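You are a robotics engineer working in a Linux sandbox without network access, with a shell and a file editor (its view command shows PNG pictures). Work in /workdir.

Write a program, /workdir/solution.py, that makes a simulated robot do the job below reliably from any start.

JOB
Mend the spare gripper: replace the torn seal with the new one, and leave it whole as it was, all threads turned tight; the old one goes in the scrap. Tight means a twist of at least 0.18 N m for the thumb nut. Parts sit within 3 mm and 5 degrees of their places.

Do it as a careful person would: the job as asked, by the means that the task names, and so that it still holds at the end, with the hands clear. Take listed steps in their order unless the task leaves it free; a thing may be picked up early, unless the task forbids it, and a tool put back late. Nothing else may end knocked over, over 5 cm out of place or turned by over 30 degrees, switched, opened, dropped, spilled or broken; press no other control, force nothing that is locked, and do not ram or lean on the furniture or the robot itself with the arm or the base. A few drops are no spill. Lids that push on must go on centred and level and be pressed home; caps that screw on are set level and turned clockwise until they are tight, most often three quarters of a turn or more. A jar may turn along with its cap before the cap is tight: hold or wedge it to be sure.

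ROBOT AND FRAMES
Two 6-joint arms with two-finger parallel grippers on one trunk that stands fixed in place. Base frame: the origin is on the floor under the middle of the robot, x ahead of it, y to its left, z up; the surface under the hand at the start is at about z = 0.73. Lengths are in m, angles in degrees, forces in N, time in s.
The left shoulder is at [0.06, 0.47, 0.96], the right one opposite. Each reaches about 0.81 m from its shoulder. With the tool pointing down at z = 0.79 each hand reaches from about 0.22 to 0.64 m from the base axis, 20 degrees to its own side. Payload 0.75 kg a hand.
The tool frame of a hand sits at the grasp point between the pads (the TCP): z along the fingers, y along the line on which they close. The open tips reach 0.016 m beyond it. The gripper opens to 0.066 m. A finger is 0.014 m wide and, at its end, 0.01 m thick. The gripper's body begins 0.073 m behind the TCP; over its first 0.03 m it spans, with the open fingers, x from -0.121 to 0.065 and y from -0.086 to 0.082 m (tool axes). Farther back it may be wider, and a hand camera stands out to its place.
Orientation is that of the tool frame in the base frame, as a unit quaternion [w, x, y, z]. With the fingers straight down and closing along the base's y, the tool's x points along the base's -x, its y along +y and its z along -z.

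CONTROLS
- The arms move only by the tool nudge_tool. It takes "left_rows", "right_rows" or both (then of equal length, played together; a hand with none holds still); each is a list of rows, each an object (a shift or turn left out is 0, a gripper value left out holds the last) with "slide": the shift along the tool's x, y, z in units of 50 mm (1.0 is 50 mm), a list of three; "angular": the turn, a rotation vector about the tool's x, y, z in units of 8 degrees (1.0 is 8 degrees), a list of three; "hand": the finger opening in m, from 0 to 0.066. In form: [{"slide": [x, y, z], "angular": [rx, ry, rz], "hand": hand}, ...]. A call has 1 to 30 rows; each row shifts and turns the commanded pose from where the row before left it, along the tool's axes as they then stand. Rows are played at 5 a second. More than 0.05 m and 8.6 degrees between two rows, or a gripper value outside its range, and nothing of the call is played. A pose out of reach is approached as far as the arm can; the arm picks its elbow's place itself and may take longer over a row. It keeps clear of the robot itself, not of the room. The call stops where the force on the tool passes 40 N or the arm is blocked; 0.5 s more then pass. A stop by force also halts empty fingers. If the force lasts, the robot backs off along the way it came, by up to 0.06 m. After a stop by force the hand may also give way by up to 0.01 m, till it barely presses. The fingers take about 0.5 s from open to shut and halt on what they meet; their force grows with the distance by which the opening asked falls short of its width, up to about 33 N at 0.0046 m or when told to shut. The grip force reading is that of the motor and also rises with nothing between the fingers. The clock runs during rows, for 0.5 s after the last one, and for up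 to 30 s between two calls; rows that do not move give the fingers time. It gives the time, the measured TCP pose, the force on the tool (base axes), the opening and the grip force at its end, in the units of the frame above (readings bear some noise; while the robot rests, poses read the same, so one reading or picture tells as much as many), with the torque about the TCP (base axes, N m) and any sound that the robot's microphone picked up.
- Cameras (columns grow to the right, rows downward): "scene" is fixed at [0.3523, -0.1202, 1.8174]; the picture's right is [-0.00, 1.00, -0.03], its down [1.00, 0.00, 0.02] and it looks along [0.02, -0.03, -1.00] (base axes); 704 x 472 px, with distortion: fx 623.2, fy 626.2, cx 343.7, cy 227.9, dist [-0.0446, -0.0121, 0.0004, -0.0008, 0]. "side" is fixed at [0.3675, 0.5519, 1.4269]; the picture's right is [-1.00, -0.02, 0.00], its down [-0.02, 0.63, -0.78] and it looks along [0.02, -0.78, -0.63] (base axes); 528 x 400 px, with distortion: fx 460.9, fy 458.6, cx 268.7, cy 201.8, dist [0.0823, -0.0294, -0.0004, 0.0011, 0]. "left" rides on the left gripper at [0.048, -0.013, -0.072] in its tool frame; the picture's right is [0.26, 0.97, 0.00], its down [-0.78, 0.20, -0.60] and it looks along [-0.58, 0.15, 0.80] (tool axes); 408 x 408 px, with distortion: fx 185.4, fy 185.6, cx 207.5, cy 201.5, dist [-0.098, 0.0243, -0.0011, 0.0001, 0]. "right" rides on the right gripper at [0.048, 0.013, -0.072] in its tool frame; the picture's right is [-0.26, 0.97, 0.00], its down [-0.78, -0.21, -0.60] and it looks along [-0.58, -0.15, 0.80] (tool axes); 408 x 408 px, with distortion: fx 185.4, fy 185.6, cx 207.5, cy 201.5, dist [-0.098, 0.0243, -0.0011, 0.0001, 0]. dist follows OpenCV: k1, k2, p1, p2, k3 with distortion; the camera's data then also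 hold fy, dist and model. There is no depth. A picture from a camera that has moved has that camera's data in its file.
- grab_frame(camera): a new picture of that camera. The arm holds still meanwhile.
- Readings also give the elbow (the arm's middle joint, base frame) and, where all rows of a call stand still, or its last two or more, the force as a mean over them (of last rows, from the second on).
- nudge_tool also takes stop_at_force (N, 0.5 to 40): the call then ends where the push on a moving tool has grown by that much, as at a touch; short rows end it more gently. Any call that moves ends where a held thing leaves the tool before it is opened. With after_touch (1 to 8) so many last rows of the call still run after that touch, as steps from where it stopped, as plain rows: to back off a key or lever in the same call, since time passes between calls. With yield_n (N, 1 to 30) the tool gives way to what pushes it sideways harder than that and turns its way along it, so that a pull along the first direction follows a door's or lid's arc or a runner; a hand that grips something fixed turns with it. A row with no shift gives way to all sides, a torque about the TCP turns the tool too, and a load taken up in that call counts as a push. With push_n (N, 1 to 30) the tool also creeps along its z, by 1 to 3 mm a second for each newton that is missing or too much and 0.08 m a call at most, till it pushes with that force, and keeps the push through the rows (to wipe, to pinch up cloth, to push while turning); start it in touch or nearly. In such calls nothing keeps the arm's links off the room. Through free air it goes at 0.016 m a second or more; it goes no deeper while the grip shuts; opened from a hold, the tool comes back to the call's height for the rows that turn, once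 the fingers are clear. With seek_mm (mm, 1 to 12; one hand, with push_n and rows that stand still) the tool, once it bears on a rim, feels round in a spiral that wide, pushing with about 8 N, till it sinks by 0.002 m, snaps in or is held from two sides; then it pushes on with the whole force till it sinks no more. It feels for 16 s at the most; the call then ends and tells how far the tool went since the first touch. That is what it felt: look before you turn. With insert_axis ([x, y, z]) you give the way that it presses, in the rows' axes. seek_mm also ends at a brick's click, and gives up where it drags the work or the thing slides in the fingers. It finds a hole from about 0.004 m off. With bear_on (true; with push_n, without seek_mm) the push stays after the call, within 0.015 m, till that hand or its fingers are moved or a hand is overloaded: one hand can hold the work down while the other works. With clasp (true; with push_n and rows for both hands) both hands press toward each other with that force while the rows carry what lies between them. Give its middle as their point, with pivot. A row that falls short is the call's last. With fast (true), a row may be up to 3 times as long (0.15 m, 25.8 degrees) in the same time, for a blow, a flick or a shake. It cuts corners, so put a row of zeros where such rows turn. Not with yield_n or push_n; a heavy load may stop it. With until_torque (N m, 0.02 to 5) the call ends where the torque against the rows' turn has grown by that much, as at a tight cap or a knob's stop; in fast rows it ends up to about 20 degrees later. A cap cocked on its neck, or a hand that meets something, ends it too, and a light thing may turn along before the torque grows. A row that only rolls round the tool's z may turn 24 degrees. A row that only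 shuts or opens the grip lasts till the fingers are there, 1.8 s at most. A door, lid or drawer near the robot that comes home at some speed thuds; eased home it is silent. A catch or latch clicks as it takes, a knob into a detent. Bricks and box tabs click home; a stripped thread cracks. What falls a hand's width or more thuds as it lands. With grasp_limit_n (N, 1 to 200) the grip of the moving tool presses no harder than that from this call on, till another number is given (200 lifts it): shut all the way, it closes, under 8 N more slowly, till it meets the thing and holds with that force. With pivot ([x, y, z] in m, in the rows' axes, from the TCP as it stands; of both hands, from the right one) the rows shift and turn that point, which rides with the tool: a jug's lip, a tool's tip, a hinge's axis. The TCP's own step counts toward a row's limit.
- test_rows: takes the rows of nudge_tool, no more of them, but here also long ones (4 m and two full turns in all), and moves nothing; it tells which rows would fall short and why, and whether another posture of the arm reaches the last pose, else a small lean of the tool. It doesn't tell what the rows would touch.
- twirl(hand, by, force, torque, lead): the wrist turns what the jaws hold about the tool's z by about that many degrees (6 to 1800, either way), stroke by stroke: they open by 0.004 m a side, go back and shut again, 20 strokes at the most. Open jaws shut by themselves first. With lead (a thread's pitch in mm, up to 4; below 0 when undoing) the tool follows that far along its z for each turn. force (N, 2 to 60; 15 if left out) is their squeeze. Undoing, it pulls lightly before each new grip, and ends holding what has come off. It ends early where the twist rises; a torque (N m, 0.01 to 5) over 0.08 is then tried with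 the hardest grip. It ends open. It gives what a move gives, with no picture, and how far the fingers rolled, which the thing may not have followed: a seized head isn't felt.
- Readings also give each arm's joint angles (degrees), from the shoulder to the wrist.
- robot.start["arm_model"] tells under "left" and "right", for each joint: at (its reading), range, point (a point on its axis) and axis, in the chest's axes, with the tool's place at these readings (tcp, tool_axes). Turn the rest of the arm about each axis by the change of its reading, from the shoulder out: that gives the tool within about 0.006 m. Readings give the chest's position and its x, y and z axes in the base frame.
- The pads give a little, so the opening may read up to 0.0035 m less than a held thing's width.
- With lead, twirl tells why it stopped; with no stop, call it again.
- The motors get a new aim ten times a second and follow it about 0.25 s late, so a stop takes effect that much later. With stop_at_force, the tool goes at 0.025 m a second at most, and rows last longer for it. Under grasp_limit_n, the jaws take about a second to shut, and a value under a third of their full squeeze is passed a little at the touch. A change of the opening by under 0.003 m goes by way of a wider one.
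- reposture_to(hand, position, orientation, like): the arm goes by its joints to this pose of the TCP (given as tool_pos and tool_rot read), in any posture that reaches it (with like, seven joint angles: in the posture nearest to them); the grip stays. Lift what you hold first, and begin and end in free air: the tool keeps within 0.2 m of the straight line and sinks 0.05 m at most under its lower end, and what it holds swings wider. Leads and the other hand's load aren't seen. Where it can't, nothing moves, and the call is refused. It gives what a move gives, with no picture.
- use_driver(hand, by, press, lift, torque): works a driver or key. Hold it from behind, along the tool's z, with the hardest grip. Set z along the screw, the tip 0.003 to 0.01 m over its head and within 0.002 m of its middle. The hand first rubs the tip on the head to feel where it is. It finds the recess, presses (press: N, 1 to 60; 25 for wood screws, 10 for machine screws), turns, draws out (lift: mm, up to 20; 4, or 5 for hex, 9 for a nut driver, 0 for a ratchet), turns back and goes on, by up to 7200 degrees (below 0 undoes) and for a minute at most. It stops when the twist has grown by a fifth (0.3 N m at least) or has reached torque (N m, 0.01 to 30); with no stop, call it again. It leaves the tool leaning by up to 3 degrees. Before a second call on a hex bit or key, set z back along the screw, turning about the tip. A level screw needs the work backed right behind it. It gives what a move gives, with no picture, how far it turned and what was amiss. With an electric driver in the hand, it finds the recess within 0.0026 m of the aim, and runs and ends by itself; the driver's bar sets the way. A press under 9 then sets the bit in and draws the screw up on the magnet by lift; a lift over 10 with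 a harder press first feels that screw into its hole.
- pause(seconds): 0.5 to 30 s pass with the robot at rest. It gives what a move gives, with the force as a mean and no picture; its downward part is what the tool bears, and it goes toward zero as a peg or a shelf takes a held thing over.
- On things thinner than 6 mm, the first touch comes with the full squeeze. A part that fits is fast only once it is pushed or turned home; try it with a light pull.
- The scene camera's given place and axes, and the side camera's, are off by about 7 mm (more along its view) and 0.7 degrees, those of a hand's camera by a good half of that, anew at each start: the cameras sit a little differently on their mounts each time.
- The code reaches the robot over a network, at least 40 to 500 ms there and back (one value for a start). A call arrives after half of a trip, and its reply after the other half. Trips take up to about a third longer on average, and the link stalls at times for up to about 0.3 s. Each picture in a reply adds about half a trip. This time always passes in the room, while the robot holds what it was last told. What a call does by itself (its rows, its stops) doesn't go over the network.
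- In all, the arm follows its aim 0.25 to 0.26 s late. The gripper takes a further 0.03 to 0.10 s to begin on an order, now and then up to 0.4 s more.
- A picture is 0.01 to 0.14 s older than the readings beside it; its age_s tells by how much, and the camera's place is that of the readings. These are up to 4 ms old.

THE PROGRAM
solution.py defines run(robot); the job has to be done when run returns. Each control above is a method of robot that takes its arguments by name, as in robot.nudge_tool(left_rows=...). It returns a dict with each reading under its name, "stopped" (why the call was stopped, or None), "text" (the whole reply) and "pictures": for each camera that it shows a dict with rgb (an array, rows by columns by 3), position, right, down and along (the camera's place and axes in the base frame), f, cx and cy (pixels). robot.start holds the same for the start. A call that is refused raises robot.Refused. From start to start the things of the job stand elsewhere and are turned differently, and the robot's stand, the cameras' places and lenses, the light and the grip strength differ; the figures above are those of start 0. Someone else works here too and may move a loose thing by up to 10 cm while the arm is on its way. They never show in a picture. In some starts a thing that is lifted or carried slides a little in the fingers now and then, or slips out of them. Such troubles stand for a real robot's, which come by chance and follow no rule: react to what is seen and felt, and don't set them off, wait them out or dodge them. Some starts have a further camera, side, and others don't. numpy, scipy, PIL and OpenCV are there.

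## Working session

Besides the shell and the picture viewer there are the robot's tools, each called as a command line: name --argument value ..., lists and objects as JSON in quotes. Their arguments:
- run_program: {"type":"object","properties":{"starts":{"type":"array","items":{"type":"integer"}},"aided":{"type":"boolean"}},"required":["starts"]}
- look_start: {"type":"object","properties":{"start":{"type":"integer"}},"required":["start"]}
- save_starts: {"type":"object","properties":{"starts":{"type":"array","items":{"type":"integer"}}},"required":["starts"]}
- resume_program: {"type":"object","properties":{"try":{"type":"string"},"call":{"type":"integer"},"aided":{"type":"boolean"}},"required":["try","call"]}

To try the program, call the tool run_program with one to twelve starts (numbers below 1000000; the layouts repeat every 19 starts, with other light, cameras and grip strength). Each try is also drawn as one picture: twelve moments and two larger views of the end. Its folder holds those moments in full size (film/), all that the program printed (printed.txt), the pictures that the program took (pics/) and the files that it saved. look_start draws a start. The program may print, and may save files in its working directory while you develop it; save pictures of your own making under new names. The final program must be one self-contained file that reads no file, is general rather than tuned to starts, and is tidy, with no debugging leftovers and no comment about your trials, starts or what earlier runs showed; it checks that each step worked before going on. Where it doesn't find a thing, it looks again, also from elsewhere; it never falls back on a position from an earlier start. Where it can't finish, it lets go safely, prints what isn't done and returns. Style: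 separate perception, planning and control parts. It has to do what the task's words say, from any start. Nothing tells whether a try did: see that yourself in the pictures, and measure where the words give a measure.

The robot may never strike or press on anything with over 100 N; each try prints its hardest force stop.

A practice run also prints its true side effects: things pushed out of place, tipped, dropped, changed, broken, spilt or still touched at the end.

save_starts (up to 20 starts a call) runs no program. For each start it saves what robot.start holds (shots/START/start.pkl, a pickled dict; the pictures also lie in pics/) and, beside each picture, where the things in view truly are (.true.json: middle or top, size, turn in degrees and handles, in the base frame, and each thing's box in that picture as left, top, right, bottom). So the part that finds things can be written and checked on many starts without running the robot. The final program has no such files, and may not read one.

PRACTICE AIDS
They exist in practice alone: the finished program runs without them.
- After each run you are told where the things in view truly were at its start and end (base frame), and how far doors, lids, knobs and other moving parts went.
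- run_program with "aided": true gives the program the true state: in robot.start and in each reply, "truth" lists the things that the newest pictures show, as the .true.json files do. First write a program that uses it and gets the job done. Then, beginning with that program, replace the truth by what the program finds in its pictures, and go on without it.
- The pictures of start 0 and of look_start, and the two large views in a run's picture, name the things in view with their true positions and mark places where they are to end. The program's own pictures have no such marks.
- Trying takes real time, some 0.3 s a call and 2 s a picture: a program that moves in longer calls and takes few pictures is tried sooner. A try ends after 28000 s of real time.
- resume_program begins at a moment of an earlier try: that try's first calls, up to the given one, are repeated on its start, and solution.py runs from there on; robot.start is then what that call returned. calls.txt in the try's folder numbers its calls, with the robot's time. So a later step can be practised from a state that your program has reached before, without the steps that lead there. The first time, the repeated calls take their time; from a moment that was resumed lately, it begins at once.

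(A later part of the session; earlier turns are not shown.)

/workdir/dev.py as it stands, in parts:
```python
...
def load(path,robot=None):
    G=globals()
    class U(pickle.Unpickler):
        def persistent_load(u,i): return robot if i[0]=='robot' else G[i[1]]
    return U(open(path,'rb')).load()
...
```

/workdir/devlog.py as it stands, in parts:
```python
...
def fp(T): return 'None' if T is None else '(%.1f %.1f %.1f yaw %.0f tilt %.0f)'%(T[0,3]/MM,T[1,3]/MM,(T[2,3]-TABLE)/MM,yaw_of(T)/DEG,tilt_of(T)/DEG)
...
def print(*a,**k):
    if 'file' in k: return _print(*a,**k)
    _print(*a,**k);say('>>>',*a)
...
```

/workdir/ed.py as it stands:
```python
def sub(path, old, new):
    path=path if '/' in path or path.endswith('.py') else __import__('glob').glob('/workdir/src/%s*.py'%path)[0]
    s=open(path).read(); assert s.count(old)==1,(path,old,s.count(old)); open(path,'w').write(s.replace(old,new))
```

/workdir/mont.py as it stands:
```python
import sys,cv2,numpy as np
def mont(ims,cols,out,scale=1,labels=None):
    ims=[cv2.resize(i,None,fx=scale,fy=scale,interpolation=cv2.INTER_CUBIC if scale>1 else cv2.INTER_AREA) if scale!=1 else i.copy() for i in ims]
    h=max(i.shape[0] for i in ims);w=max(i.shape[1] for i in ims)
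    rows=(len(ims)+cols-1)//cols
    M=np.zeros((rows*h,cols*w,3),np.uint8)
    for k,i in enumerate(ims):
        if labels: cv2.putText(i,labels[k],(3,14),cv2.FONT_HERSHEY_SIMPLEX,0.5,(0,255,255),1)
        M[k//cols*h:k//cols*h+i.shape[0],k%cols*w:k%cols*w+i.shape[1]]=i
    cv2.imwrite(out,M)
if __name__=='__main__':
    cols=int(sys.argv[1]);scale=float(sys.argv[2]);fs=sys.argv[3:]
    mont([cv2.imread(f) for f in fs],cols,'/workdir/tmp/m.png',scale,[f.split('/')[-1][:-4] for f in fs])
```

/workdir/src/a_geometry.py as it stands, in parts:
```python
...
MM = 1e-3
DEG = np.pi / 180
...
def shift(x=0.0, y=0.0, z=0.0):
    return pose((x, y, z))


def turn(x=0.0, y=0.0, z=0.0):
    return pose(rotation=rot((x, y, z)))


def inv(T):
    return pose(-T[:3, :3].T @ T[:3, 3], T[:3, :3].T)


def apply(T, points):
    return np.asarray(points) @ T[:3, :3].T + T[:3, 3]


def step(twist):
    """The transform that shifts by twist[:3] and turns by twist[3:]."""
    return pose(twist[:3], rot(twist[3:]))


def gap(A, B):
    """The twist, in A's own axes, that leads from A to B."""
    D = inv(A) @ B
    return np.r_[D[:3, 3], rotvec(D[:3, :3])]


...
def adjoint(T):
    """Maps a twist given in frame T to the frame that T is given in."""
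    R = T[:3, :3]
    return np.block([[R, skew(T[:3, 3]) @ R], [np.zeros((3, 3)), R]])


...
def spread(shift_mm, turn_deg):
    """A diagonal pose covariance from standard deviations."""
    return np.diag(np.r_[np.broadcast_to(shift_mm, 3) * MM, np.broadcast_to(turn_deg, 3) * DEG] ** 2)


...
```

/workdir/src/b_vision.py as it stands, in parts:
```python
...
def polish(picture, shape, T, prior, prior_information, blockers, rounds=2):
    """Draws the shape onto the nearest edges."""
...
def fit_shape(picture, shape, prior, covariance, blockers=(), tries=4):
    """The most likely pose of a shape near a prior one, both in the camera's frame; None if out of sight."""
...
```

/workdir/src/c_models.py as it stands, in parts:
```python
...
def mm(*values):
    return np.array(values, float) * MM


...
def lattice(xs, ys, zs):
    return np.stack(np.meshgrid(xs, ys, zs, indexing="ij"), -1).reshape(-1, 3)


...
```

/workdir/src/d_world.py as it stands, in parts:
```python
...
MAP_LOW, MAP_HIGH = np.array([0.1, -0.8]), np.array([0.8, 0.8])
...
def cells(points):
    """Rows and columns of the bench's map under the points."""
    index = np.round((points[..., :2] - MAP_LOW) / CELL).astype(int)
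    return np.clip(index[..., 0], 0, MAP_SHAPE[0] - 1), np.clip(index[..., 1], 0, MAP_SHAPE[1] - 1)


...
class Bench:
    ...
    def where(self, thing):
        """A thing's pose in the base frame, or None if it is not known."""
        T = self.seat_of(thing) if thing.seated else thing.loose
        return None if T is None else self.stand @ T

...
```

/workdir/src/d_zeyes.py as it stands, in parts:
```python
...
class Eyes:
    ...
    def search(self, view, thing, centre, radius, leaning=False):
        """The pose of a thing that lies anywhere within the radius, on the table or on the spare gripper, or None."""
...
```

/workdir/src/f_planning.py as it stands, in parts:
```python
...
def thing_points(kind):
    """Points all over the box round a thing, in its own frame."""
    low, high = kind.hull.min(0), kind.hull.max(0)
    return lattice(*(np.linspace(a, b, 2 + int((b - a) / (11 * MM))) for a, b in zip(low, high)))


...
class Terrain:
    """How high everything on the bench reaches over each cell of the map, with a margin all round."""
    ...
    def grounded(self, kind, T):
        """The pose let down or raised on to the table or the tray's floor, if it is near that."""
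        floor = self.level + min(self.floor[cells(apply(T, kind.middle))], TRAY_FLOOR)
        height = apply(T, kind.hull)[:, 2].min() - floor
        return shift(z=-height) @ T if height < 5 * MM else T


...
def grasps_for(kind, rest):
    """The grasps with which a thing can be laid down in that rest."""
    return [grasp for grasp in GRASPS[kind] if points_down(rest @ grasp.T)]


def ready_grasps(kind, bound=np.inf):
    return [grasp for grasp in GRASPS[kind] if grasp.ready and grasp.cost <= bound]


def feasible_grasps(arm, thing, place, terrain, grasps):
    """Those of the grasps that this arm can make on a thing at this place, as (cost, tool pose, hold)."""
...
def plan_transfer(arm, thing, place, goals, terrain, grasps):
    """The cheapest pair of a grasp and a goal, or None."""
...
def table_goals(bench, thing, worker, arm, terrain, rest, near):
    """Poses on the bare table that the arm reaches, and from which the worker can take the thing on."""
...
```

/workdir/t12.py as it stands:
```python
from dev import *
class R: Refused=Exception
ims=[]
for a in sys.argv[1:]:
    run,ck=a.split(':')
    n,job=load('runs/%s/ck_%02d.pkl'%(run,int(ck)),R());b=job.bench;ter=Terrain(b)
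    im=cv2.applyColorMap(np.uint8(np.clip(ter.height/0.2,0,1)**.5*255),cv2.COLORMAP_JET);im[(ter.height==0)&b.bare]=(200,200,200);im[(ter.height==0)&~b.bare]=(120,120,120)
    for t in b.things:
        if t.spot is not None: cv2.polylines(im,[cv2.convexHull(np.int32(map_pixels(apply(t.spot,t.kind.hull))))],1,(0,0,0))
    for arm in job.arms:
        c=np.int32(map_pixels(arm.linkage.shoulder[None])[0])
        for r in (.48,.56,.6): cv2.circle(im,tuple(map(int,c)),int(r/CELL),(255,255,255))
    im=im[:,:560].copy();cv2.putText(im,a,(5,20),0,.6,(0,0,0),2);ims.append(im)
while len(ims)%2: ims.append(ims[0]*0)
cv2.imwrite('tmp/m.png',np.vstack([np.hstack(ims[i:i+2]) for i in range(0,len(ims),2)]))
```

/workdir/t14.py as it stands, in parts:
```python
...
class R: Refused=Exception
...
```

View /workdir/tmp/m.png

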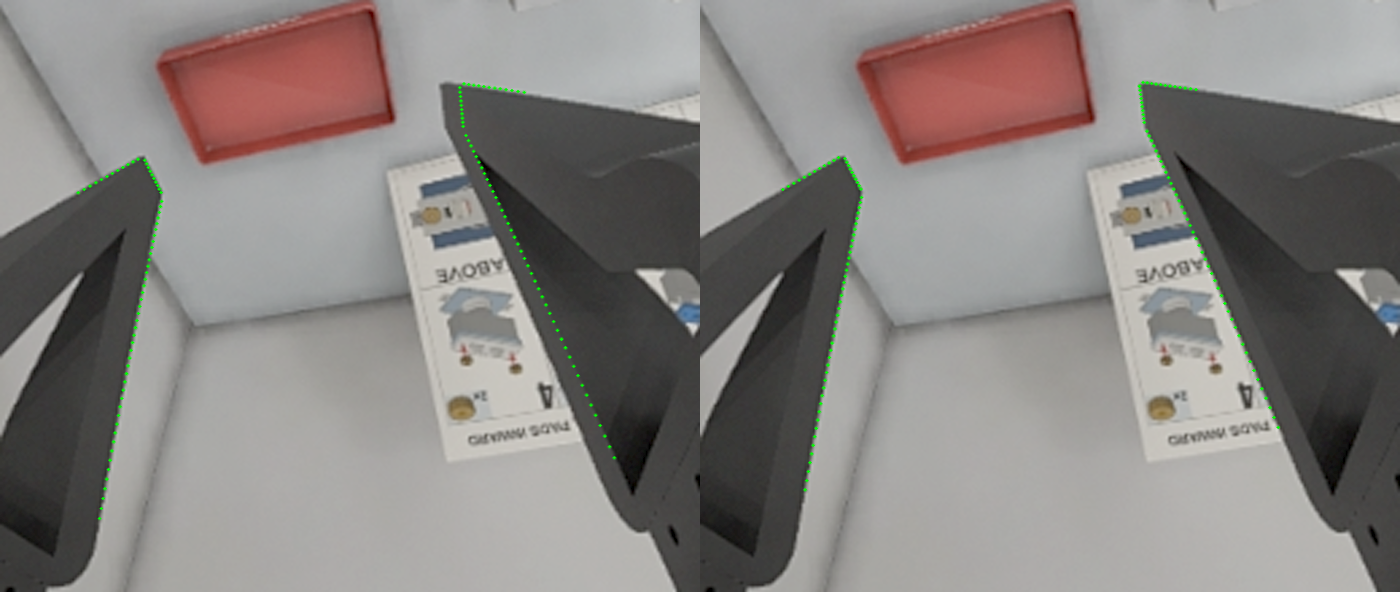

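```bash
cd /workdir && cat > e6.py <<'E'
from ed import sub
sub('d_zeyes','''    given = arm.given_mount
    covariance = adjoint(given) @ spread(3.5, 0.3) @ adjoint(given).T
    twists = []
    for view in views:
        first = fit_shape(view.picture, view.jaws, inv(given), covariance)
        fit = polish(view.picture, view.jaws, first.T, inv(given), np.linalg.inv(covariance), ())
        if fit.match > 0.8:
            twists.append(gap(inv(given), fit.T))
    return inv(inv(given) @ step(np.median(twists, 0))) if twists else given
''','''    given = inv(arm.given_mount)
    covariance = adjoint(arm.given_mount) @ spread((3, 3, 6), 0.3) @ adjoint(arm.given_mount).T
    twists = []
    for view in views:
        rough = [fit_shape(view.picture, view.jaws, shift(*offset) @ given, covariance / 2)
                 for offset in lattice(mm(-3.5, 3.5), mm(-3.5, 3.5), mm(-14, -7, 0, 7, 14))]
        fit = max((polish(view.picture, view.jaws, fit.T, given, np.linalg.inv(covariance), ()) for fit in rough),
                  key=lambda fit: fit.score)
        if fit.match > 0.8:
            twists.append(gap(given, fit.T))
    return inv(given @ step(np.mean(twists, 0))) if twists else arm.given_mount
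''')
E
python3 e6.py; python3 t12.py 023_start12:6 023_start10:6 023_start18:6 023_start16:6; python3 - <<'E'
import sys;sys.path.insert(0,'/workdir')
from dev import *
log=load('/workdir/runs/023_start12/log.pkl')
for n,k,r in log:
    if r.get('stopped'): print(r['right_tool_pos'],r['right_tool_rot'],r['right_elbow'],r['right_wrist_force'])
E
```

```text
[0.3437, -0.5626, 0.8311] [0.065, -0.3, 0.951, 0.033] [0.1425, -0.5029, 1.2562] [5.7, -1.0, -3.3]
[0.346, -0.562, 0.8293] [0.068, -0.308, 0.948, 0.039] [0.1438, -0.5091, 1.2523] [1.6, -0.7, -1.2]
[0.3494, -0.5617, 0.8257] [0.067, -0.319, 0.944, 0.045] [0.1478, -0.509, 1.2503] [1.8, 0.4, -2.1]
[0.3513, -0.5616, 0.8232] [0.065, -0.328, 0.941, 0.05] [0.1525, -0.5101, 1.2484] [2.8, 0.9, -1.7]
[0.3525, -0.5617, 0.8212] [0.064, -0.336, 0.938, 0.052] [0.1609, -0.5103, 1.2472] [-0.2, 1.9, -2.1]
[0.3544, -0.5612, 0.8203] [0.063, -0.335, 0.938, 0.055] [0.1613, -0.5108, 1.2473] [0.5, 0.9, -0.7]
[0.355, -0.5613, 0.8191] [0.063, -0.342, 0.936, 0.058] [0.1637, -0.5146, 1.2459] [-0.8, 0.5, -0.9]
[0.3559, -0.5616, 0.818] [0.061, -0.347, 0.934, 0.059] [0.1676, -0.5164, 1.2434] [0.5, 0.8, -1.3]
[0.3572, -0.5621, 0.8164] [0.058, -0.355, 0.931, 0.063] [0.168, -0.5166, 1.2451] [0.6, 3.0, -0.3]
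[0.3575, -0.5625, 0.8151] [0.059, -0.358, 0.93, 0.06] [0.1669, -0.5159, 1.242] [-1.3, 1.9, -0.1]
[0.3597, -0.5626, 0.8133] [0.058, -0.367, 0.926, 0.061] [0.1681, -0.5175, 1.2404] [2.0, 5.1, 2.3]
[0.3593, -0.5619, 0.8142] [0.06, -0.366, 0.926, 0.063] [0.1717, -0.5167, 1.243] [0.2, 2.5, 0.1]
[0.3599, -0.5627, 0.8132] [0.059, -0.373, 0.924, 0.063] [0.1717, -0.5196, 1.2426] [0.7, 0.4, -0.3]
```

View /workdir/tmp/m.png

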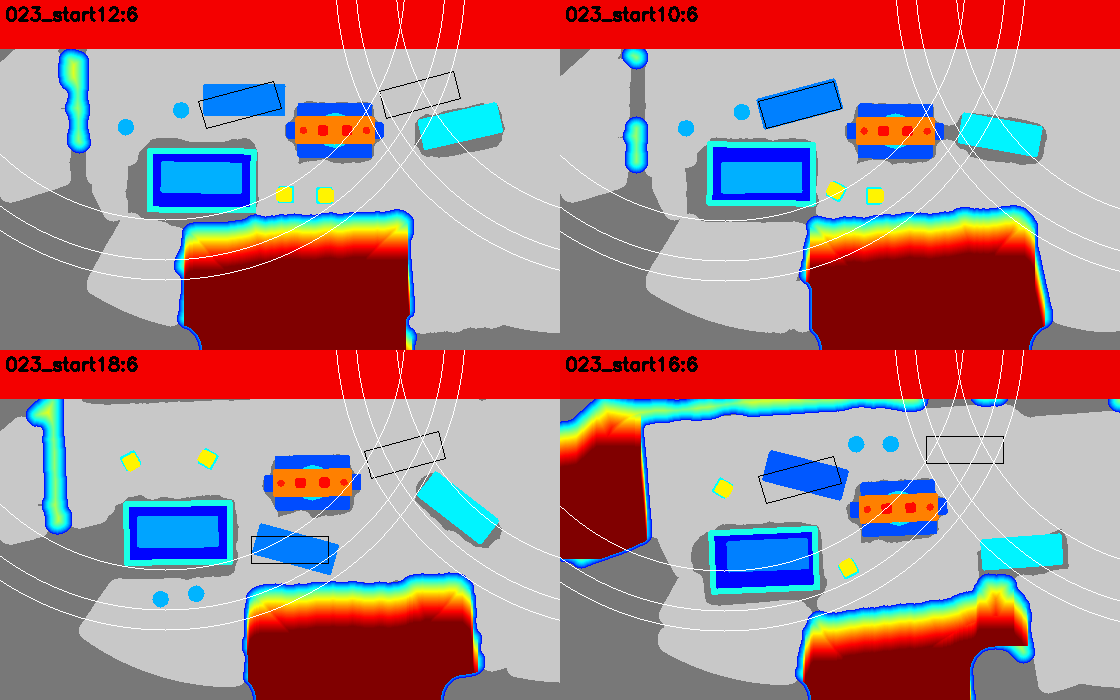

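```bash
cd /workdir && cat > t18.py <<'E'
from t14 import *
job=load('runs/023_start12/ck_06.pkl',R())[1];b=job.bench;thing=b.seal;w,h=job.arms
ter=Terrain(b,thing);place=ter.grounded(thing.kind,b.where(thing));print(fp(place),fp(thing.spot))
rest=thing.kind.rests[0];gr=grasps_for(thing.kind,rest)
for arm in job.arms:
    fg=list(feasible_grasps(arm,thing,place,ter,gr));print(arm.side,len(fg),[('%.2f'%c,h.grasp.ready) for c,_,h in fg[:6]])
    goals=table_goals(b,thing,w,arm,ter,rest,place[:3,3]);print(len(goals),[('%.2f'%c,fp(g)) for c,g in goals[:5]])
    p=plan_transfer(arm,thing,place,goals,ter,gr);print(p and (p.cost,fp(p.goal)))
E
python3 t18.py; grep -B14 -A12 " ! stopped" runs/023_start10/dev.txt | grep -v "roll \|twist\|torque" | cut -c1-200 | head -0; grep -n "force on the tool\|>>>" runs/023_start10/dev.txt runs/023_start32/dev.txt runs/023_start36/dev.txt| cut -c1-200
```

```text
(351.2 119.7 14.0 yaw 13 tilt 0) (290.0 40.0 -2.2 yaw 15 tilt 0)
right 14 [('0.21', False), ('0.22', False), ('0.24', False), ('0.25', False), ('0.26', False), ('0.26', False)]
94 [('1.15', '(390.0 -720.0 -0.0 yaw 90 tilt 0)'), ('1.15', '(390.0 -720.0 -0.0 yaw 105 tilt 0)'), ('1.15', '(390.0 -720.0 -0.0 yaw -90 tilt 0)'), ('1.15', '(390.0 -720.0 -0.0 yaw -75 tilt 0)'), ('1.16', '(370.0 -720.0 -0.0 yaw 90 tilt 0)')]
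(np.float64(1.668498360834488), '(390.0 -720.0 4.8 yaw -75 tilt 0)')
left 275 [('-0.07', True), ('-0.07', True), ('-0.03', True), ('-0.03', True), ('-0.03', True), ('-0.03', True)]
0 []
None
runs/023_start10/dev.txt:62:  82  217   ! stopped in row 8 (right hand): the force on the tool passed its limit at 41 N (the readings are from after the stop); the commanded pose is now the measured o
runs/023_start10/dev.txt:65:  85  228 >>> trying again: the thumb nut slipped out of the jaws
runs/023_start10/dev.txt:222: 276  712 >>> trying again: the thumb nut is not where it was
runs/023_start10/dev.txt:224: 277  716 >>> trying again: the right hand met something on its way
runs/023_start10/dev.txt:231: 286  734   ! stopped in row 1 (right hand): the force on the tool passed its limit at 40 N (the readings are from after the stop); the commanded pose is now the measured 
runs/023_start10/dev.txt:233: 286  734 >>> trying again: the jaws did not close well on the thumb nut
runs/023_start32/dev.txt:60:  78  235   ! stopped in row 8 (right hand): the force on the tool passed its limit at 44 N (the readings are from after the stop); the commanded pose is now the measured o
runs/023_start36/dev.txt:229: 282  695 >>> trying again: the thumb nut is not where it was
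```

```bash
cd /workdir && sed -n '50,80p;215,245p' runs/023_start10/dev.txt | cut -c1-190; echo; sed -n '50,70p' runs/023_start32/dev.txt | cut -c1-190; echo;  sed -n '222,236p' runs/023_start36/dev.txt | cut -c1-190; python3 - <<'E'
import sys;sys.path.insert(0,'/workdir')
from dev import *
log=[e for e in load('/workdir/runs/023_start10/log.pkl') if e[2]]
for i in (82,277,286): print(i,log[i][2]['text'][:400].replace('\n',' | '))
E
```

```text
  61  169   grip 0.0 tool (361.2 -67.8 153.0 yaw -99 lean 1) part  F [2.8 3.6 1.2] w 24.7
  62  173   roll -310 q5 -155 twist -0.015 (361.2 -67.7 153.6 yaw -150 lean 1) F [-2.3 -3.3 -0.2] w 24.7
  65  179   grip 0.0 tool (360.8 -68.4 153.6 yaw -99 lean 1) part  F [-2.8 -3.9 -0.1] w 24.6
  66  182   roll -310 q5 -155 twist -0.043 (360.3 -68.2 154.3 yaw -150 lean 1) F [-2.9 -5.1 -0.4] w 24.3
  69  189   grip 0.0 tool (361.0 -68.7 154.6 yaw -99 lean 1) part  F [-0.2 -1.   0.4] w 24.8
  70  192   roll -310 q5 -155 twist -0.001 (360.3 -68.4 155.3 yaw -150 lean 1) F [-1.2 -2.4 -0.3] w 24.8
  72  195   settle True 1 miss [-0.3 -0.0 -1.1 | 0.1 0.2 0.4]
  74  200   grip 0.0 tool (360.6 -68.1 152.0 yaw -100 lean 1) part  F [-0.2 -0.6 -0.1] w 24.8
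  75  204   roll -310 q5 -155 twist -0.001 (360.9 -67.6 152.4 yaw -150 lean 1) F [-0.3  0.   0.4] w 24.8
  76  206   sink -8.0 tool (361.4 -67.7 156.8 yaw -150 lean 1) part  F [-0.2  0.8 -1.4] w 24.8
  79  210   settle True 2 miss [0.2 -0.1 -1.2 | -0.2 0.4 0.6]
  81  215   grip 0.0 tool (361.1 -67.2 153.9 yaw -99 lean 1) part  F [ 3.9  3.6 -0.5] w 24.0
  82  217   ! stopped in row 8 (right hand): the force on the tool passed its limit at 41 N (the readings are from after the stop); the commanded pose is now the measured one None
  82  217   roll -310 q5 34 twist -0.004 (341.0 -69.2 150.6 yaw 22 lean 4) F [-3.1 -3.5 -1.5] w 0.2
  83  219   sink -8.0 tool (341.5 -68.4 160.8 yaw 22 lean 2) part  F [-0.5  1.2 -3.6] w 0.2
  85  228 >>> trying again: the thumb nut slipped out of the jaws
  88  238   went right (327.3 -438.7 201.3 yaw -1 lean 1) miss [ 2.02 -0.56  2.58] F [2.  0.5 1.5]
  89  238   search p13 thumb nut (False,) None   1.1s
  89  238   search p13 thumb nut (True,) None   1.8s
  90  245   went right (325.3 -438.7 198.8 yaw 90 lean 0) miss [ 0.06 -0.51  0.09] F [ 2.5 -0.1 -0.6]
  91  245   search p14 thumb nut (False,) (364.4 -61.9 135.9 yaw 0 tilt 0) m0.75/n29 true-bel [-0.37 -5.11  1.08] tilt 0 1.3s
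  91  245  plan right  cost 0.35 from (360.7 -67.1 135.9 yaw -0 tilt 0) tool (360.7 -67.1 152.4 yaw 135 lean 0) to (320.0 -440.0 -1.3 yaw 180 tilt 0) tool (320.0 -440.0 15.2 yaw 90 lean 0) 6
  92  258   went right (362.2 -67.2 200.6 yaw 135 lean 0) miss [ 1.55 -0.05  2.65] F [-0.7 -0.7  0.2]
  93  258   stand p15 right True m0.88/n339 innov [-1.5 -0.5 -0.6 | -0.1 0.4 0.4] 0.2s
  93  258   locate p15 thumb nut (361.5 -66.9 135.3 yaw 0 tilt 0) m0.80/n44 [0.2 -0.0 0.0 | 0.0 0.0 0.4] true-bel [ 2.45 -0.06  1.7 ] tilt 0
  98  268   grip 0.0 tool (361.4 -66.3 151.5 yaw -99 lean 0) part  F [2.  2.9 0.3] w 24.0
  99  272   roll -310 q5 -155 twist 0.002 (362.8 -67.6 152.2 yaw -150 lean 0) F [ 1.4  2.7 -0.7] w 24.0
 100  274   sink -8.0 tool (363.9 -66.7 158.0 yaw -150 lean 1) part  F [ 2.5  4.1 -0.9] w 24.0
 102  282   went right (320.2 -440.8 27.2 yaw 90 lean 0) miss [ 0.22 -0.8  -1.7 ] F [ 1.2  0.7 -1.4]
 103  284   let go (320.4 -441.0 0.1 yaw -180 tilt 0) F [-5.7 -1.5 22.2]
 104  287   grip 34.5 tool (320.8 -440.7 16.5 yaw 90 lean 0) part  F [ 1.3 -0.1 -0.6] w 35.0
 271  702   roll 3 q5 162 twist 0.364 (362.2 -66.2 150.9 yaw -107 lean 3) F [2.7 3.  3.4] w 24.1
 274  706   stand p34 right True m0.72/n409 innov [0.1 0.2 0.9 | -0.3 -0.2 0.0] 0.2s
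 274  706 CHECKPOINT 09
 274  706 BRING thumb nut seat
 274  706  plan right final cost 0.05 from (355.9 -548.2 -1.6 yaw -0 tilt 0) tool (355.9 -548.2 14.9 yaw -165 lean 0) to (361.4 -192.1 135.6 yaw -15 tilt 0) tool (361.4 -192.1 152.1 yaw -105
 275  712   went right (360.6 -546.9 61.4 yaw -164 lean 0) miss [4.72 1.27 1.06] F [-1.6  0.9 -0.6]
 276  712   locate p35 thumb nut None m0.00/n44 expected (355.9 -548.2 -1.6 yaw -0 tilt 0) true-bel [-12.86  68.22   1.63] tilt 0
 276  712 >>> trying again: the thumb nut is not where it was
 277  716   ! stopped in row 13 (right hand): the arm was blocked (hand on something outside); the commanded pose is now the measured one None
 277  716 >>> trying again: the right hand met something on its way
 278  721   went right (357.3 -550.4 200.5 yaw -1 lean 1) miss [ 1.39 -2.17  2.13] F [ 0.2  0.2 -0.4]
 279  721   search p36 thumb nut (False,) (342.4 -477.6 -1.6 yaw 0 tilt 0) m1.00/n44 m0.69/n64 m0.46/n46 true-bel [ 0.57 -2.41  1.63] tilt 0 1.7s
 279  721  plan right final cost 0.06 from (342.4 -477.6 -1.6 yaw 0 tilt 0) tool (342.4 -477.6 14.9 yaw 15 lean 0) to (361.4 -192.1 135.6 yaw 150 tilt 0) tool (361.4 -192.1 152.1 yaw 60 lean
 280  726   went right (342.5 -476.5 59.1 yaw 15 lean 0) miss [ 0.03  1.06 -1.28] F [-0.4 -0.1 -1.7]
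 281  726   locate p37 thumb nut (341.9 -479.3 -1.6 yaw 0 tilt 0) m0.93/n44 [-0.6 -1.8 0.0 | 0.0 0.0 0.0] true-bel [ 1.15 -0.66  1.63] tilt 0
 285  734   settle True 2 miss [1.1 -0.4 1.2 | -0.1 -0.1 0.7]
 286  734   ! stopped in row 1 (right hand): the force on the tool passed its limit at 40 N (the readings are from after the stop); the commanded pose is now the measured one None
 286  734   grip 0.0 tool (343.0 -478.7 16.3 yaw 16 lean 0) part  F [0.6 0.9 0.1] w 39.7
 286  734 >>> trying again: the jaws did not close well on the thumb nut
 288  738  plan right final cost 0.07 from (341.9 -479.3 -1.6 yaw 0 tilt 0) tool (341.9 -479.3 14.9 yaw -15 lean 0) to (361.4 -192.1 135.6 yaw 120 tilt 0) tool (361.4 -192.1 152.1 yaw 30 lea
 289  742   went right (343.6 -480.2 63.1 yaw -15 lean 0) miss [ 1.72 -0.85  2.78] F [ 0.2 -0.6 -0.8]
 290  742   locate p38 thumb nut (341.5 -479.6 -1.6 yaw 0 tilt 0) m0.95/n44 [-0.4 -0.3 0.0 | 0.0 0.0 0.0] true-bel [ 1.51 -0.37  1.63] tilt 0
 294  749   settle True 2 miss [1.1 0.1 1.2 | 0.1 -0.3 0.7]
 295  750   grip 0.0 tool (342.7 -480.6 16.2 yaw -14 lean 0) part  F [-0.2 -0.4  1.5] w 24.5
 296  755   went right (363.4 -192.4 180.5 yaw 30 lean 0) miss [ 0.77 -0.95 -0.17] F [ 0.8  1.6 -0.1]
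 297  755   hold p39 True m1.00/n42 [0.1 1.5 3.5 | 0.0 0.0 0.0] true-bel [ 3.1   0.74 -0.16] tilt 0
 297  755   stand p39 right True m0.85/n343 innov [-0.8 0.2 -1.7 | 0.5 0.1 -0.2] 0.2s
 299  760   settle True 1 miss [0.2 0.6 -0.5 | -0.1 -0.2 -0.3]
 300  762   sink 7.0 tool (363.2 -191.2 154.8 yaw 29 lean 0) part (360.7 -192.6 140.4 yaw 119 tilt 0) F [-0.4  0.5  1.4] w 24.5
 301  767   stir 4.1 tool (362.7 -191.9 151.1 yaw 29 lean 1) part (360.1 -193.3 136.8 yaw 119 tilt 1) F [1.7 0.6 1.1] w 24.5
 301  767   let go (360.1 -193.3 136.8 yaw 119 tilt 1) F [1.7 0.6 1.1]

  60  183   grip 0.0 tool (408.8 -69.0 147.0 yaw -107 lean 1) part  F [-1.2 -2.5  1. ] w 25.1
  61  187   roll -310 q5 -155 twist -0.032 (409.4 -69.5 147.6 yaw -158 lean 1) F [ 1.  -0.4  0.3] w 24.6
  64  193   grip 0.0 tool (408.6 -69.3 146.1 yaw -108 lean 1) part  F [ 4.3  5.1 -0.6] w 24.9
  65  197   roll -310 q5 -154 twist -0.040 (408.9 -69.8 146.9 yaw -158 lean 1) F [ 0.1  1.  -0.3] w 24.8
  68  204   grip 0.0 tool (408.5 -69.9 145.1 yaw -108 lean 1) part  F [4.  5.3 0.3] w 24.2
  69  208   roll -310 q5 -154 twist 0.022 (408.8 -69.5 146.6 yaw -158 lean 1) F [2.3 2.1 0.3] w 24.0
  72  215   grip 0.0 tool (408.5 -69.7 146.9 yaw -108 lean 1) part  F [-1.7 -1.   0.5] w 25.3
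  73  219   roll -310 q5 -154 twist 0.012 (408.6 -69.8 147.0 yaw -158 lean 2) F [-0.1  0.2  0.5] w 25.3
  74  221   sink -8.0 tool (408.5 -69.6 153.4 yaw -158 lean 2) part  F [-3.5 -2.6 -1.9] w 25.3
  77  232   went right (291.0 -231.4 21.8 yaw -30 lean 0) miss [ 0.99 -1.43 -1.54] F [ 1.3  1.  -3. ]
  78  235   ! stopped in row 8 (right hand): the force on the tool passed its limit at 44 N (the readings are from after the stop); the commanded pose is now the measured one None
  78  235   let go (290.8 -231.8 1.0 yaw 60 tilt 0) F [-2.6 -2.2  5.8]
  79  236   grip 34.5 tool (288.9 -235.2 14.0 yaw -30 lean 1) part  F [-3.3 -4.4  9.2] w 33.8
  81  240   locate p13 thumb nut (291.3 -232.8 -3.4 yaw 0 tilt 0) m1.00/n44 [-0.6 -0.9 -4.4 | 0.0 -0.1 -60.4] true-bel [6.72 3.77 3.38] tilt 0
  81  240 CHECKPOINT 03
  81  240 BRING thumb nut table
  81  240  plan right  cost 0.50 from (406.6 -195.5 127.6 yaw -1 tilt 0) tool (406.6 -195.5 146.7 yaw -61 lean 0) to (510.0 -570.0 -3.4 yaw -30 tilt 0) tool (510.0 -570.0 15.7 yaw -120 lean 
  82  251   went right (405.6 -195.2 190.4 yaw -61 lean 0) miss [-0.95  0.22  0.77] F [-1.7 -1.9 -2.1]
  83  251   stand p14 right True m0.90/n277 innov [-0.8 0.6 -0.3 | 0.1 -0.0 -0.1] 0.2s
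  87  259   settle True 1 miss [0.9 0.9 -0.1 | 0.5 -0.0 -0.1]
  89  262   grip 0.0 tool (406.6 -195.1 147.9 yaw -118 lean 0) part  F [-1.6 -0.9 -0.4] w 24.5

 277  685   roll 3 q5 -110 twist 0.355 (406.6 -67.3 151.0 yaw 159 lean 1) F [2.7 1.7 2.2] w 24.1
 280  689   stand p33 right True m0.87/n518 innov [-0.7 0.2 -0.4 | -0.0 -0.1 0.3] 0.2s
 280  689 CHECKPOINT 09
 280  689 BRING thumb nut seat
 280  689  plan right final cost 0.05 from (593.7 -477.0 -2.9 yaw 0 tilt 0) tool (593.7 -477.0 13.6 yaw 45 lean 0) to (406.7 -192.5 134.3 yaw 179 tilt 0) tool (406.7 -192.5 150.8 yaw 89 lean
 281  695   went right (610.1 -471.2 62.2 yaw 47 lean 0) miss [16.47  5.79  3.08] F [ 6.3  0.  -0.2]
 282  695   locate p34 thumb nut None m0.00/n44 expected (593.7 -477.0 -2.9 yaw 0 tilt 0) true-bel [79.32 62.02  2.86] tilt 0
 282  695 >>> trying again: the thumb nut is not where it was
 283  699   went right (600.6 -478.6 196.8 yaw 0 lean 0) miss [ 6.96 -1.61 -0.37] F [ 7.5 -0.2  1.9]
 284  699   search p35 thumb nut (False,) (669.5 -417.0 -2.9 yaw 0 tilt 0) m1.00/n22 m0.74/n27 m0.74/n20 true-bel [3.47 2.   2.86] tilt 0 1.4s
 284  699  plan right  cost 0.47 from (669.5 -417.0 -2.9 yaw 0 tilt 0) tool (665.7 -419.2 15.5 yaw 30 lean 28) to (520.0 -490.0 -2.9 yaw 180 tilt 0) tool (520.0 -494.5 15.5 yaw 90 lean 28) 0
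 285  704   went right (651.9 -427.1 60.7 yaw 31 lean 28) miss [5.58 3.3  3.27] F [ 2.  -0.5 -0.9]
 286  704   locate p36 thumb nut (668.1 -418.8 -2.9 yaw 0 tilt 0) m1.00/n44 [-1.4 -1.8 0.0 | 0.0 0.0 0.0] true-bel [4.92 3.81 2.86] tilt 0
 290  711   settle False 3 miss [3.3 1.1 1.1 | 0.1 -0.5 0.1]
 293  716   settle False 2 miss [3.1 0.3 2.2 | -0.1 -0.4 0.1]
82 time: 216.9 | left_tool_pos: [0.2932, 0.3511, 1.0538] | left_tool_rot: [-0.017, -0.012, 0.999, -0.028] | left_wrist_force: [0.3, 0.1, 0.5] | left_moment: [0.0, -0.01, 0.0] | left_gripper_width: 0.0659 | left_finger_force: 0.1 | left_joint angles: [24.2, -18.2, 0.0, 110.2, 3.8, 88.5, 25.3] | left_elbow: [0.0263, 0.4856, 1.2631] | right_tool_pos: [0.3439, -0.0682, 0.8802] | right_tool_rot: [-0.025, -0.176, 0.984, -0.02
277 time: 715.6 | left_tool_pos: [0.2932, 0.3511, 1.0538] | left_tool_rot: [-0.017, -0.012, 0.999, -0.028] | left_wrist_force: [-0.1, 0.1, 1.1] | left_moment: [0.03, 0.0, 0.01] | left_gripper_width: 0.0659 | left_finger_force: 0.1 | left_joint angles: [24.2, -18.2, 0.0, 110.2, 3.8, 88.5, 25.3] | left_elbow: [0.0263, 0.4856, 1.2631] | right_tool_pos: [0.3593, -0.5306, 0.8405] | right_tool_rot: [-0.022, 0.838, 0.545, -0.00
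286 time: 734.4 | left_tool_pos: [0.2932, 0.3511, 1.0538] | left_tool_rot: [-0.017, -0.012, 0.999, -0.028] | left_wrist_force: [0.3, -0.3, 1.0] | left_mean force: [-0.22, -0.15, -0.14] | left_moment: [0.01, 0.02, 0.03] | left_gripper_width: 0.0659 | left_finger_force: 0.0 | left_joint angles: [24.2, -18.2, 0.0, 110.2, 3.8, 88.5, 25.3] | left_elbow: [0.0263, 0.4856, 1.2631] | right_tool_pos: [0.346, -0.4794, 0.7457] | right
```

```bash
cd /workdir && cat > t19.py <<'E'
from t14 import *
def dbg(bench,thing,worker,arm):
    terrain=Terrain(bench,thing);kind=thing.kind;rest=kind.rests[0];near=bench.where(thing)[:3,3]
    onward = ready_grasps(kind, 0.04)
    spots = lattice(*(np.arange(low, high, 0.01) for low, high in zip(MAP_LOW, MAP_HIGH)), [bench.level])
    reach = np.max([np.linalg.norm((spots - each.linkage.shoulder)[:, :2], axis=1) for each in (worker, arm)], 0)
    usable = (terrain.empty[cells(spots)] > 30 * MM) & (reach < 0.6)
    turns = [turn(z=yaw * DEG) @ rest for yaw in range(0, 180, 15)]
    footprints = np.array([apply(T, thing_points(kind)) for T in turns])
    for s in spots[usable]:
        room=terrain.empty[cells(s+footprints)].min(1)
        if room.max()>5*MM:
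            j=room.argmax();goal=shift(*s)@turns[j]
            c=[c for c,_,_ in feasible_grasps(worker,thing,goal,terrain,onward)]
            c2=[c for c,_,_ in feasible_grasps(arm,thing,goal,terrain,onward)]
            print(np.round(s[:2],2),j*15,'room %.0f'%(room[j]/MM),'empty %.0f'%(terrain.empty[cells(s)]/MM),'%.2f'%min(c,default=9),'%.2f'%min(c2,default=9))
job=load('runs/023_start12/ck_06.pkl',R())[1];b=job.bench;dbg(b,b.seal,*job.arms)
E
python3 t19.py
```

```text
[ 0.23 -0.1 ] 0 room 6 empty 34 9.00 9.00
[ 0.23 -0.09] 0 room 6 empty 34 9.00 9.00
[ 0.23 -0.08] 0 room 6 empty 34 9.00 9.00
[ 0.23 -0.07] 0 room 6 empty 34 9.00 9.00
[ 0.23 -0.06] 0 room 6 empty 34 9.00 9.00
[ 0.23 -0.05] 0 room 6 empty 34 9.00 9.00
[ 0.23 -0.04] 0 room 6 empty 34 9.00 9.00
[ 0.23 -0.03] 0 room 6 empty 34 9.00 9.00
[ 0.23 -0.02] 0 room 6 empty 34 9.00 9.00
[ 0.23 -0.01] 0 room 6 empty 34 9.00 9.00
[0.23 0.  ] 0 room 6 empty 34 9.00 9.00
[0.23 0.01] 0 room 6 empty 34 9.00 9.00
[0.23 0.02] 0 room 6 empty 34 9.00 9.00
[0.23 0.03] 0 room 6 empty 34 9.00 9.00
[0.23 0.04] 0 room 6 empty 34 9.00 9.00
[0.23 0.05] 0 room 6 empty 34 9.00 9.00
[0.23 0.06] 0 room 6 empty 34 9.00 9.00
[0.23 0.07] 0 room 6 empty 34 9.00 9.00
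[0.23 0.08] 0 room 6 empty 34 9.00 9.00
[0.23 0.09] 0 room 6 empty 34 9.00 9.00
[0.23 0.1 ] 0 room 6 empty 34 9.00 9.00
[ 0.24 -0.1 ] 0 room 16 empty 44 9.00 9.00
[ 0.24 -0.09] 0 room 16 empty 44 9.00 9.00
[ 0.24 -0.08] 0 room 16 empty 44 9.00 9.00
[ 0.24 -0.07] 0 room 16 empty 44 9.00 9.00
[ 0.24 -0.06] 0 room 16 empty 44 9.00 9.00
[ 0.24 -0.05] 0 room 16 empty 44 9.00 9.00
[ 0.24 -0.04] 0 room 16 empty 44 9.00 9.00
[ 0.24 -0.03] 0 room 16 empty 44 9.00 9.00
[ 0.24 -0.02] 0 room 16 empty 44 9.00 9.00
[ 0.24 -0.01] 0 room 16 empty 44 9.00 9.00
[0.24 0.  ] 0 room 16 empty 44 9.00 9.00
[0.24 0.01] 0 room 16 empty 44 9.00 9.00
[0.24 0.02] 0 room 16 empty 44 9.00 9.00
[0.24 0.03] 0 room 16 empty 44 9.00 9.00
[0.24 0.04] 0 room 16 empty 44 9.00 9.00
[0.24 0.05] 0 room 16 empty 44 9.00 9.00
[0.24 0.06] 0 room 16 empty 44 9.00 9.00
[0.24 0.07] 0 room 16 empty 44 9.00 9.00
[0.24 0.08] 0 room 16 empty 44 9.00 9.00
[0.24 0.09] 0 room 16 empty 44 9.00 9.00
[0.24 0.1 ] 0 room 16 empty 44 9.00 9.00
[ 0.25 -0.09] 0 room 26 empty 54 9.00 9.00
[ 0.25 -0.08] 0 room 26 empty 52 9.00 9.00
[ 0.25 -0.07] 0 room 26 empty 53 9.00 9.00
[ 0.25 -0.06] 0 room 26 empty 54 9.00 9.00
[ 0.25 -0.05] 0 room 26 empty 54 9.00 9.00
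[ 0.25 -0.04] 0 room 26 empty 54 9.00 9.00
[ 0.25 -0.03] 0 room 26 empty 54 9.00 9.00
[ 0.25 -0.02] 0 room 26 empty 54 9.00 9.00
[ 0.25 -0.01] 0 room 26 empty 54 9.00 9.00
[0.25 0.  ] 0 room 26 empty 54 9.00 9.00
[0.25 0.01] 0 room 26 empty 54 9.00 9.00
[0.25 0.02] 0 room 26 empty 54 9.00 9.00
[0.25 0.03] 0 room 26 empty 54 9.00 9.00
[0.25 0.04] 0 room 26 empty 54 9.00 9.00
[0.25 0.05] 0 room 26 empty 54 9.00 9.00
[0.25 0.06] 0 room 26 empty 54 9.00 9.00
[0.25 0.07] 0 room 26 empty 54 9.00 9.00
[0.25 0.08] 0 room 26 empty 54 9.00 9.00
[0.25 0.09] 0 room 26 empty 54 9.00 9.00
[ 0.26 -0.09] 0 room 16 empty 44 9.00 9.00
[ 0.26 -0.08] 0 room 16 empty 42 9.00 9.00
[ 0.26 -0.07] 0 room 16 empty 43 9.00 9.00
[ 0.26 -0.06] 165 room 17 empty 45 9.00 9.00
[ 0.26 -0.05] 165 room 18 empty 47 9.00 9.00
[ 0.26 -0.04] 165 room 18 empty 50 9.00 9.00
[ 0.26 -0.03] 165 room 18 empty 54 9.00 9.00
[ 0.26 -0.02] 165 room 18 empty 60 9.00 9.00
[ 0.26 -0.01] 165 room 18 empty 64 9.00 9.00
[0.26 0.  ] 165 room 18 empty 64 9.00 9.00
[0.26 0.01] 0 room 18 empty 64 9.00 9.00
[0.26 0.02] 0 room 20 empty 64 9.00 9.00
[0.26 0.03] 0 room 23 empty 64 9.00 9.00
[0.26 0.04] 0 room 30 empty 64 9.00 9.00
[0.26 0.05] 0 room 28 empty 64 9.00 9.00
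[0.26 0.06] 0 room 25 empty 64 9.00 9.00
[0.26 0.07] 0 room 23 empty 64 9.00 9.00
[0.26 0.08] 0 room 20 empty 63 9.00 9.00
[0.26 0.09] 0 room 20 empty 61 9.00 9.00
[ 0.27 -0.09] 0 room 6 empty 34 9.00 9.00
[ 0.27 -0.08] 0 room 6 empty 32 9.00 9.00
[ 0.27 -0.07] 0 room 6 empty 33 9.00 9.00
[ 0.27 -0.06] 165 room 7 empty 35 9.00 9.00
[ 0.27 -0.05] 165 room 10 empty 37 9.00 9.00
[ 0.27 -0.04] 165 room 13 empty 40 9.00 9.00
[ 0.27 -0.03] 165 room 15 empty 46 9.00 9.00
[ 0.27 -0.02] 165 room 12 empty 52 9.00 9.00
[ 0.27 -0.01] 165 room 12 empty 60 9.00 9.00
[0.27 0.  ] 165 room 12 empty 68 9.00 9.00
[0.27 0.01] 165 room 9 empty 70 9.00 9.00
[0.27 0.02] 0 room 10 empty 64 9.00 9.00
[0.27 0.03] 15 room 16 empty 62 9.00 9.00
[0.27 0.04] 15 room 26 empty 60 9.00 9.00
[0.27 0.05] 15 room 28 empty 58 9.00 9.00
[0.27 0.06] 15 room 28 empty 57 9.00 9.00
[0.27 0.07] 15 room 24 empty 55 9.00 9.00
[0.27 0.08] 15 room 22 empty 53 9.00 9.00
[0.27 0.09] 15 room 20 empty 51 9.00 9.00
[ 0.28 -0.04] 150 room 6 empty 32 9.00 9.00
[ 0.28 -0.03] 135 room 10 empty 38 9.00 9.00
[0.28 0.03] 15 room 14 empty 52 9.00 9.00
[0.28 0.04] 15 room 20 empty 50 9.00 9.00
[0.28 0.05] 15 room 20 empty 48 9.00 9.00
[0.28 0.06] 15 room 18 empty 48 9.00 9.00
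[0.28 0.07] 15 room 14 empty 45 9.00 9.00
[0.28 0.08] 15 room 12 empty 43 9.00 9.00
[0.29 0.03] 45 room 10 empty 42 9.00 9.00
[0.29 0.04] 15 room 13 empty 40 0.13 0.19
[0.29 0.05] 15 room 10 empty 38 0.14 0.19
[0.29 0.06] 15 room 8 empty 39 0.15 0.19
[0.29 0.07] 15 room 6 empty 35 0.16 0.19
```

```bash
cd /workdir && python3 - <<'E'
import glob,re
rows=[]
for f in sorted(glob.glob('runs/02[0-3]_*/dev.txt')):
    L=open(f).read().split('\n')
    for i,l in enumerate(L):
        if 'sink -8.0' in l:
            z0=float(re.search(r'\(([-\d.]+) ([-\d.]+) ([-\d.]+) yaw',L[i-1]).group(3));z1=float(re.search(r'\(([-\d.]+) ([-\d.]+) ([-\d.]+) yaw',l).group(3))
            F=re.search(r'F \[(.*)\]',l).group(1).split()
            rows.append((round(z1-z0,1),float(F[2])))
rows.sort();print(len(rows));print(rows)
E
```

```text
68
[(0.0, -8.0), (0.1, -9.8), (0.1, -9.7), (0.1, -7.2), (0.1, -5.3), (0.2, -7.2), (0.2, -3.0), (2.9, -3.3), (4.0, -0.5), (4.3, -1.2), (4.4, -1.4), (4.6, -0.8), (4.8, -1.2), (5.0, -1.3), (5.2, -1.7), (5.2, -0.8), (5.4, -3.4), (5.5, -1.7), (5.7, -0.2), (5.7, -0.2), (5.8, -0.9), (6.0, -0.5), (6.1, -1.7), (6.1, -0.4), (6.1, 0.2), (6.1, 0.4), (6.2, -1.6), (6.3, -1.6), (6.4, -1.9), (6.5, -1.7), (6.5, -1.6), (6.9, -2.3), (7.0, -0.6), (7.0, 0.2), (7.1, -2.3), (7.1, -1.5), (7.2, -2.4), (7.2, -1.8), (7.2, -1.4), (7.2, -1.2), (7.3, -2.3), (7.3, -0.7), (7.5, -0.2), (7.6, -0.9), (7.7, -2.3), (7.9, -2.1), (7.9, -0.1), (8.0, -1.4), (8.2, 3.5), (8.3, -0.6), (8.3, -0.4), (8.3, -0.3), (8.4, -0.2), (8.5, -1.4), (8.5, -1.0), (8.7, -0.5), (9.0, -0.7), (9.0, -0.4), (9.1, -0.3), (9.4, -2.7), (9.4, -0.8), (9.6, -0.4), (10.0, -0.4), (10.1, -0.4), (10.2, -3.6), (10.3, -1.3), (10.5, -0.2), (10.6, -2.7)]
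```

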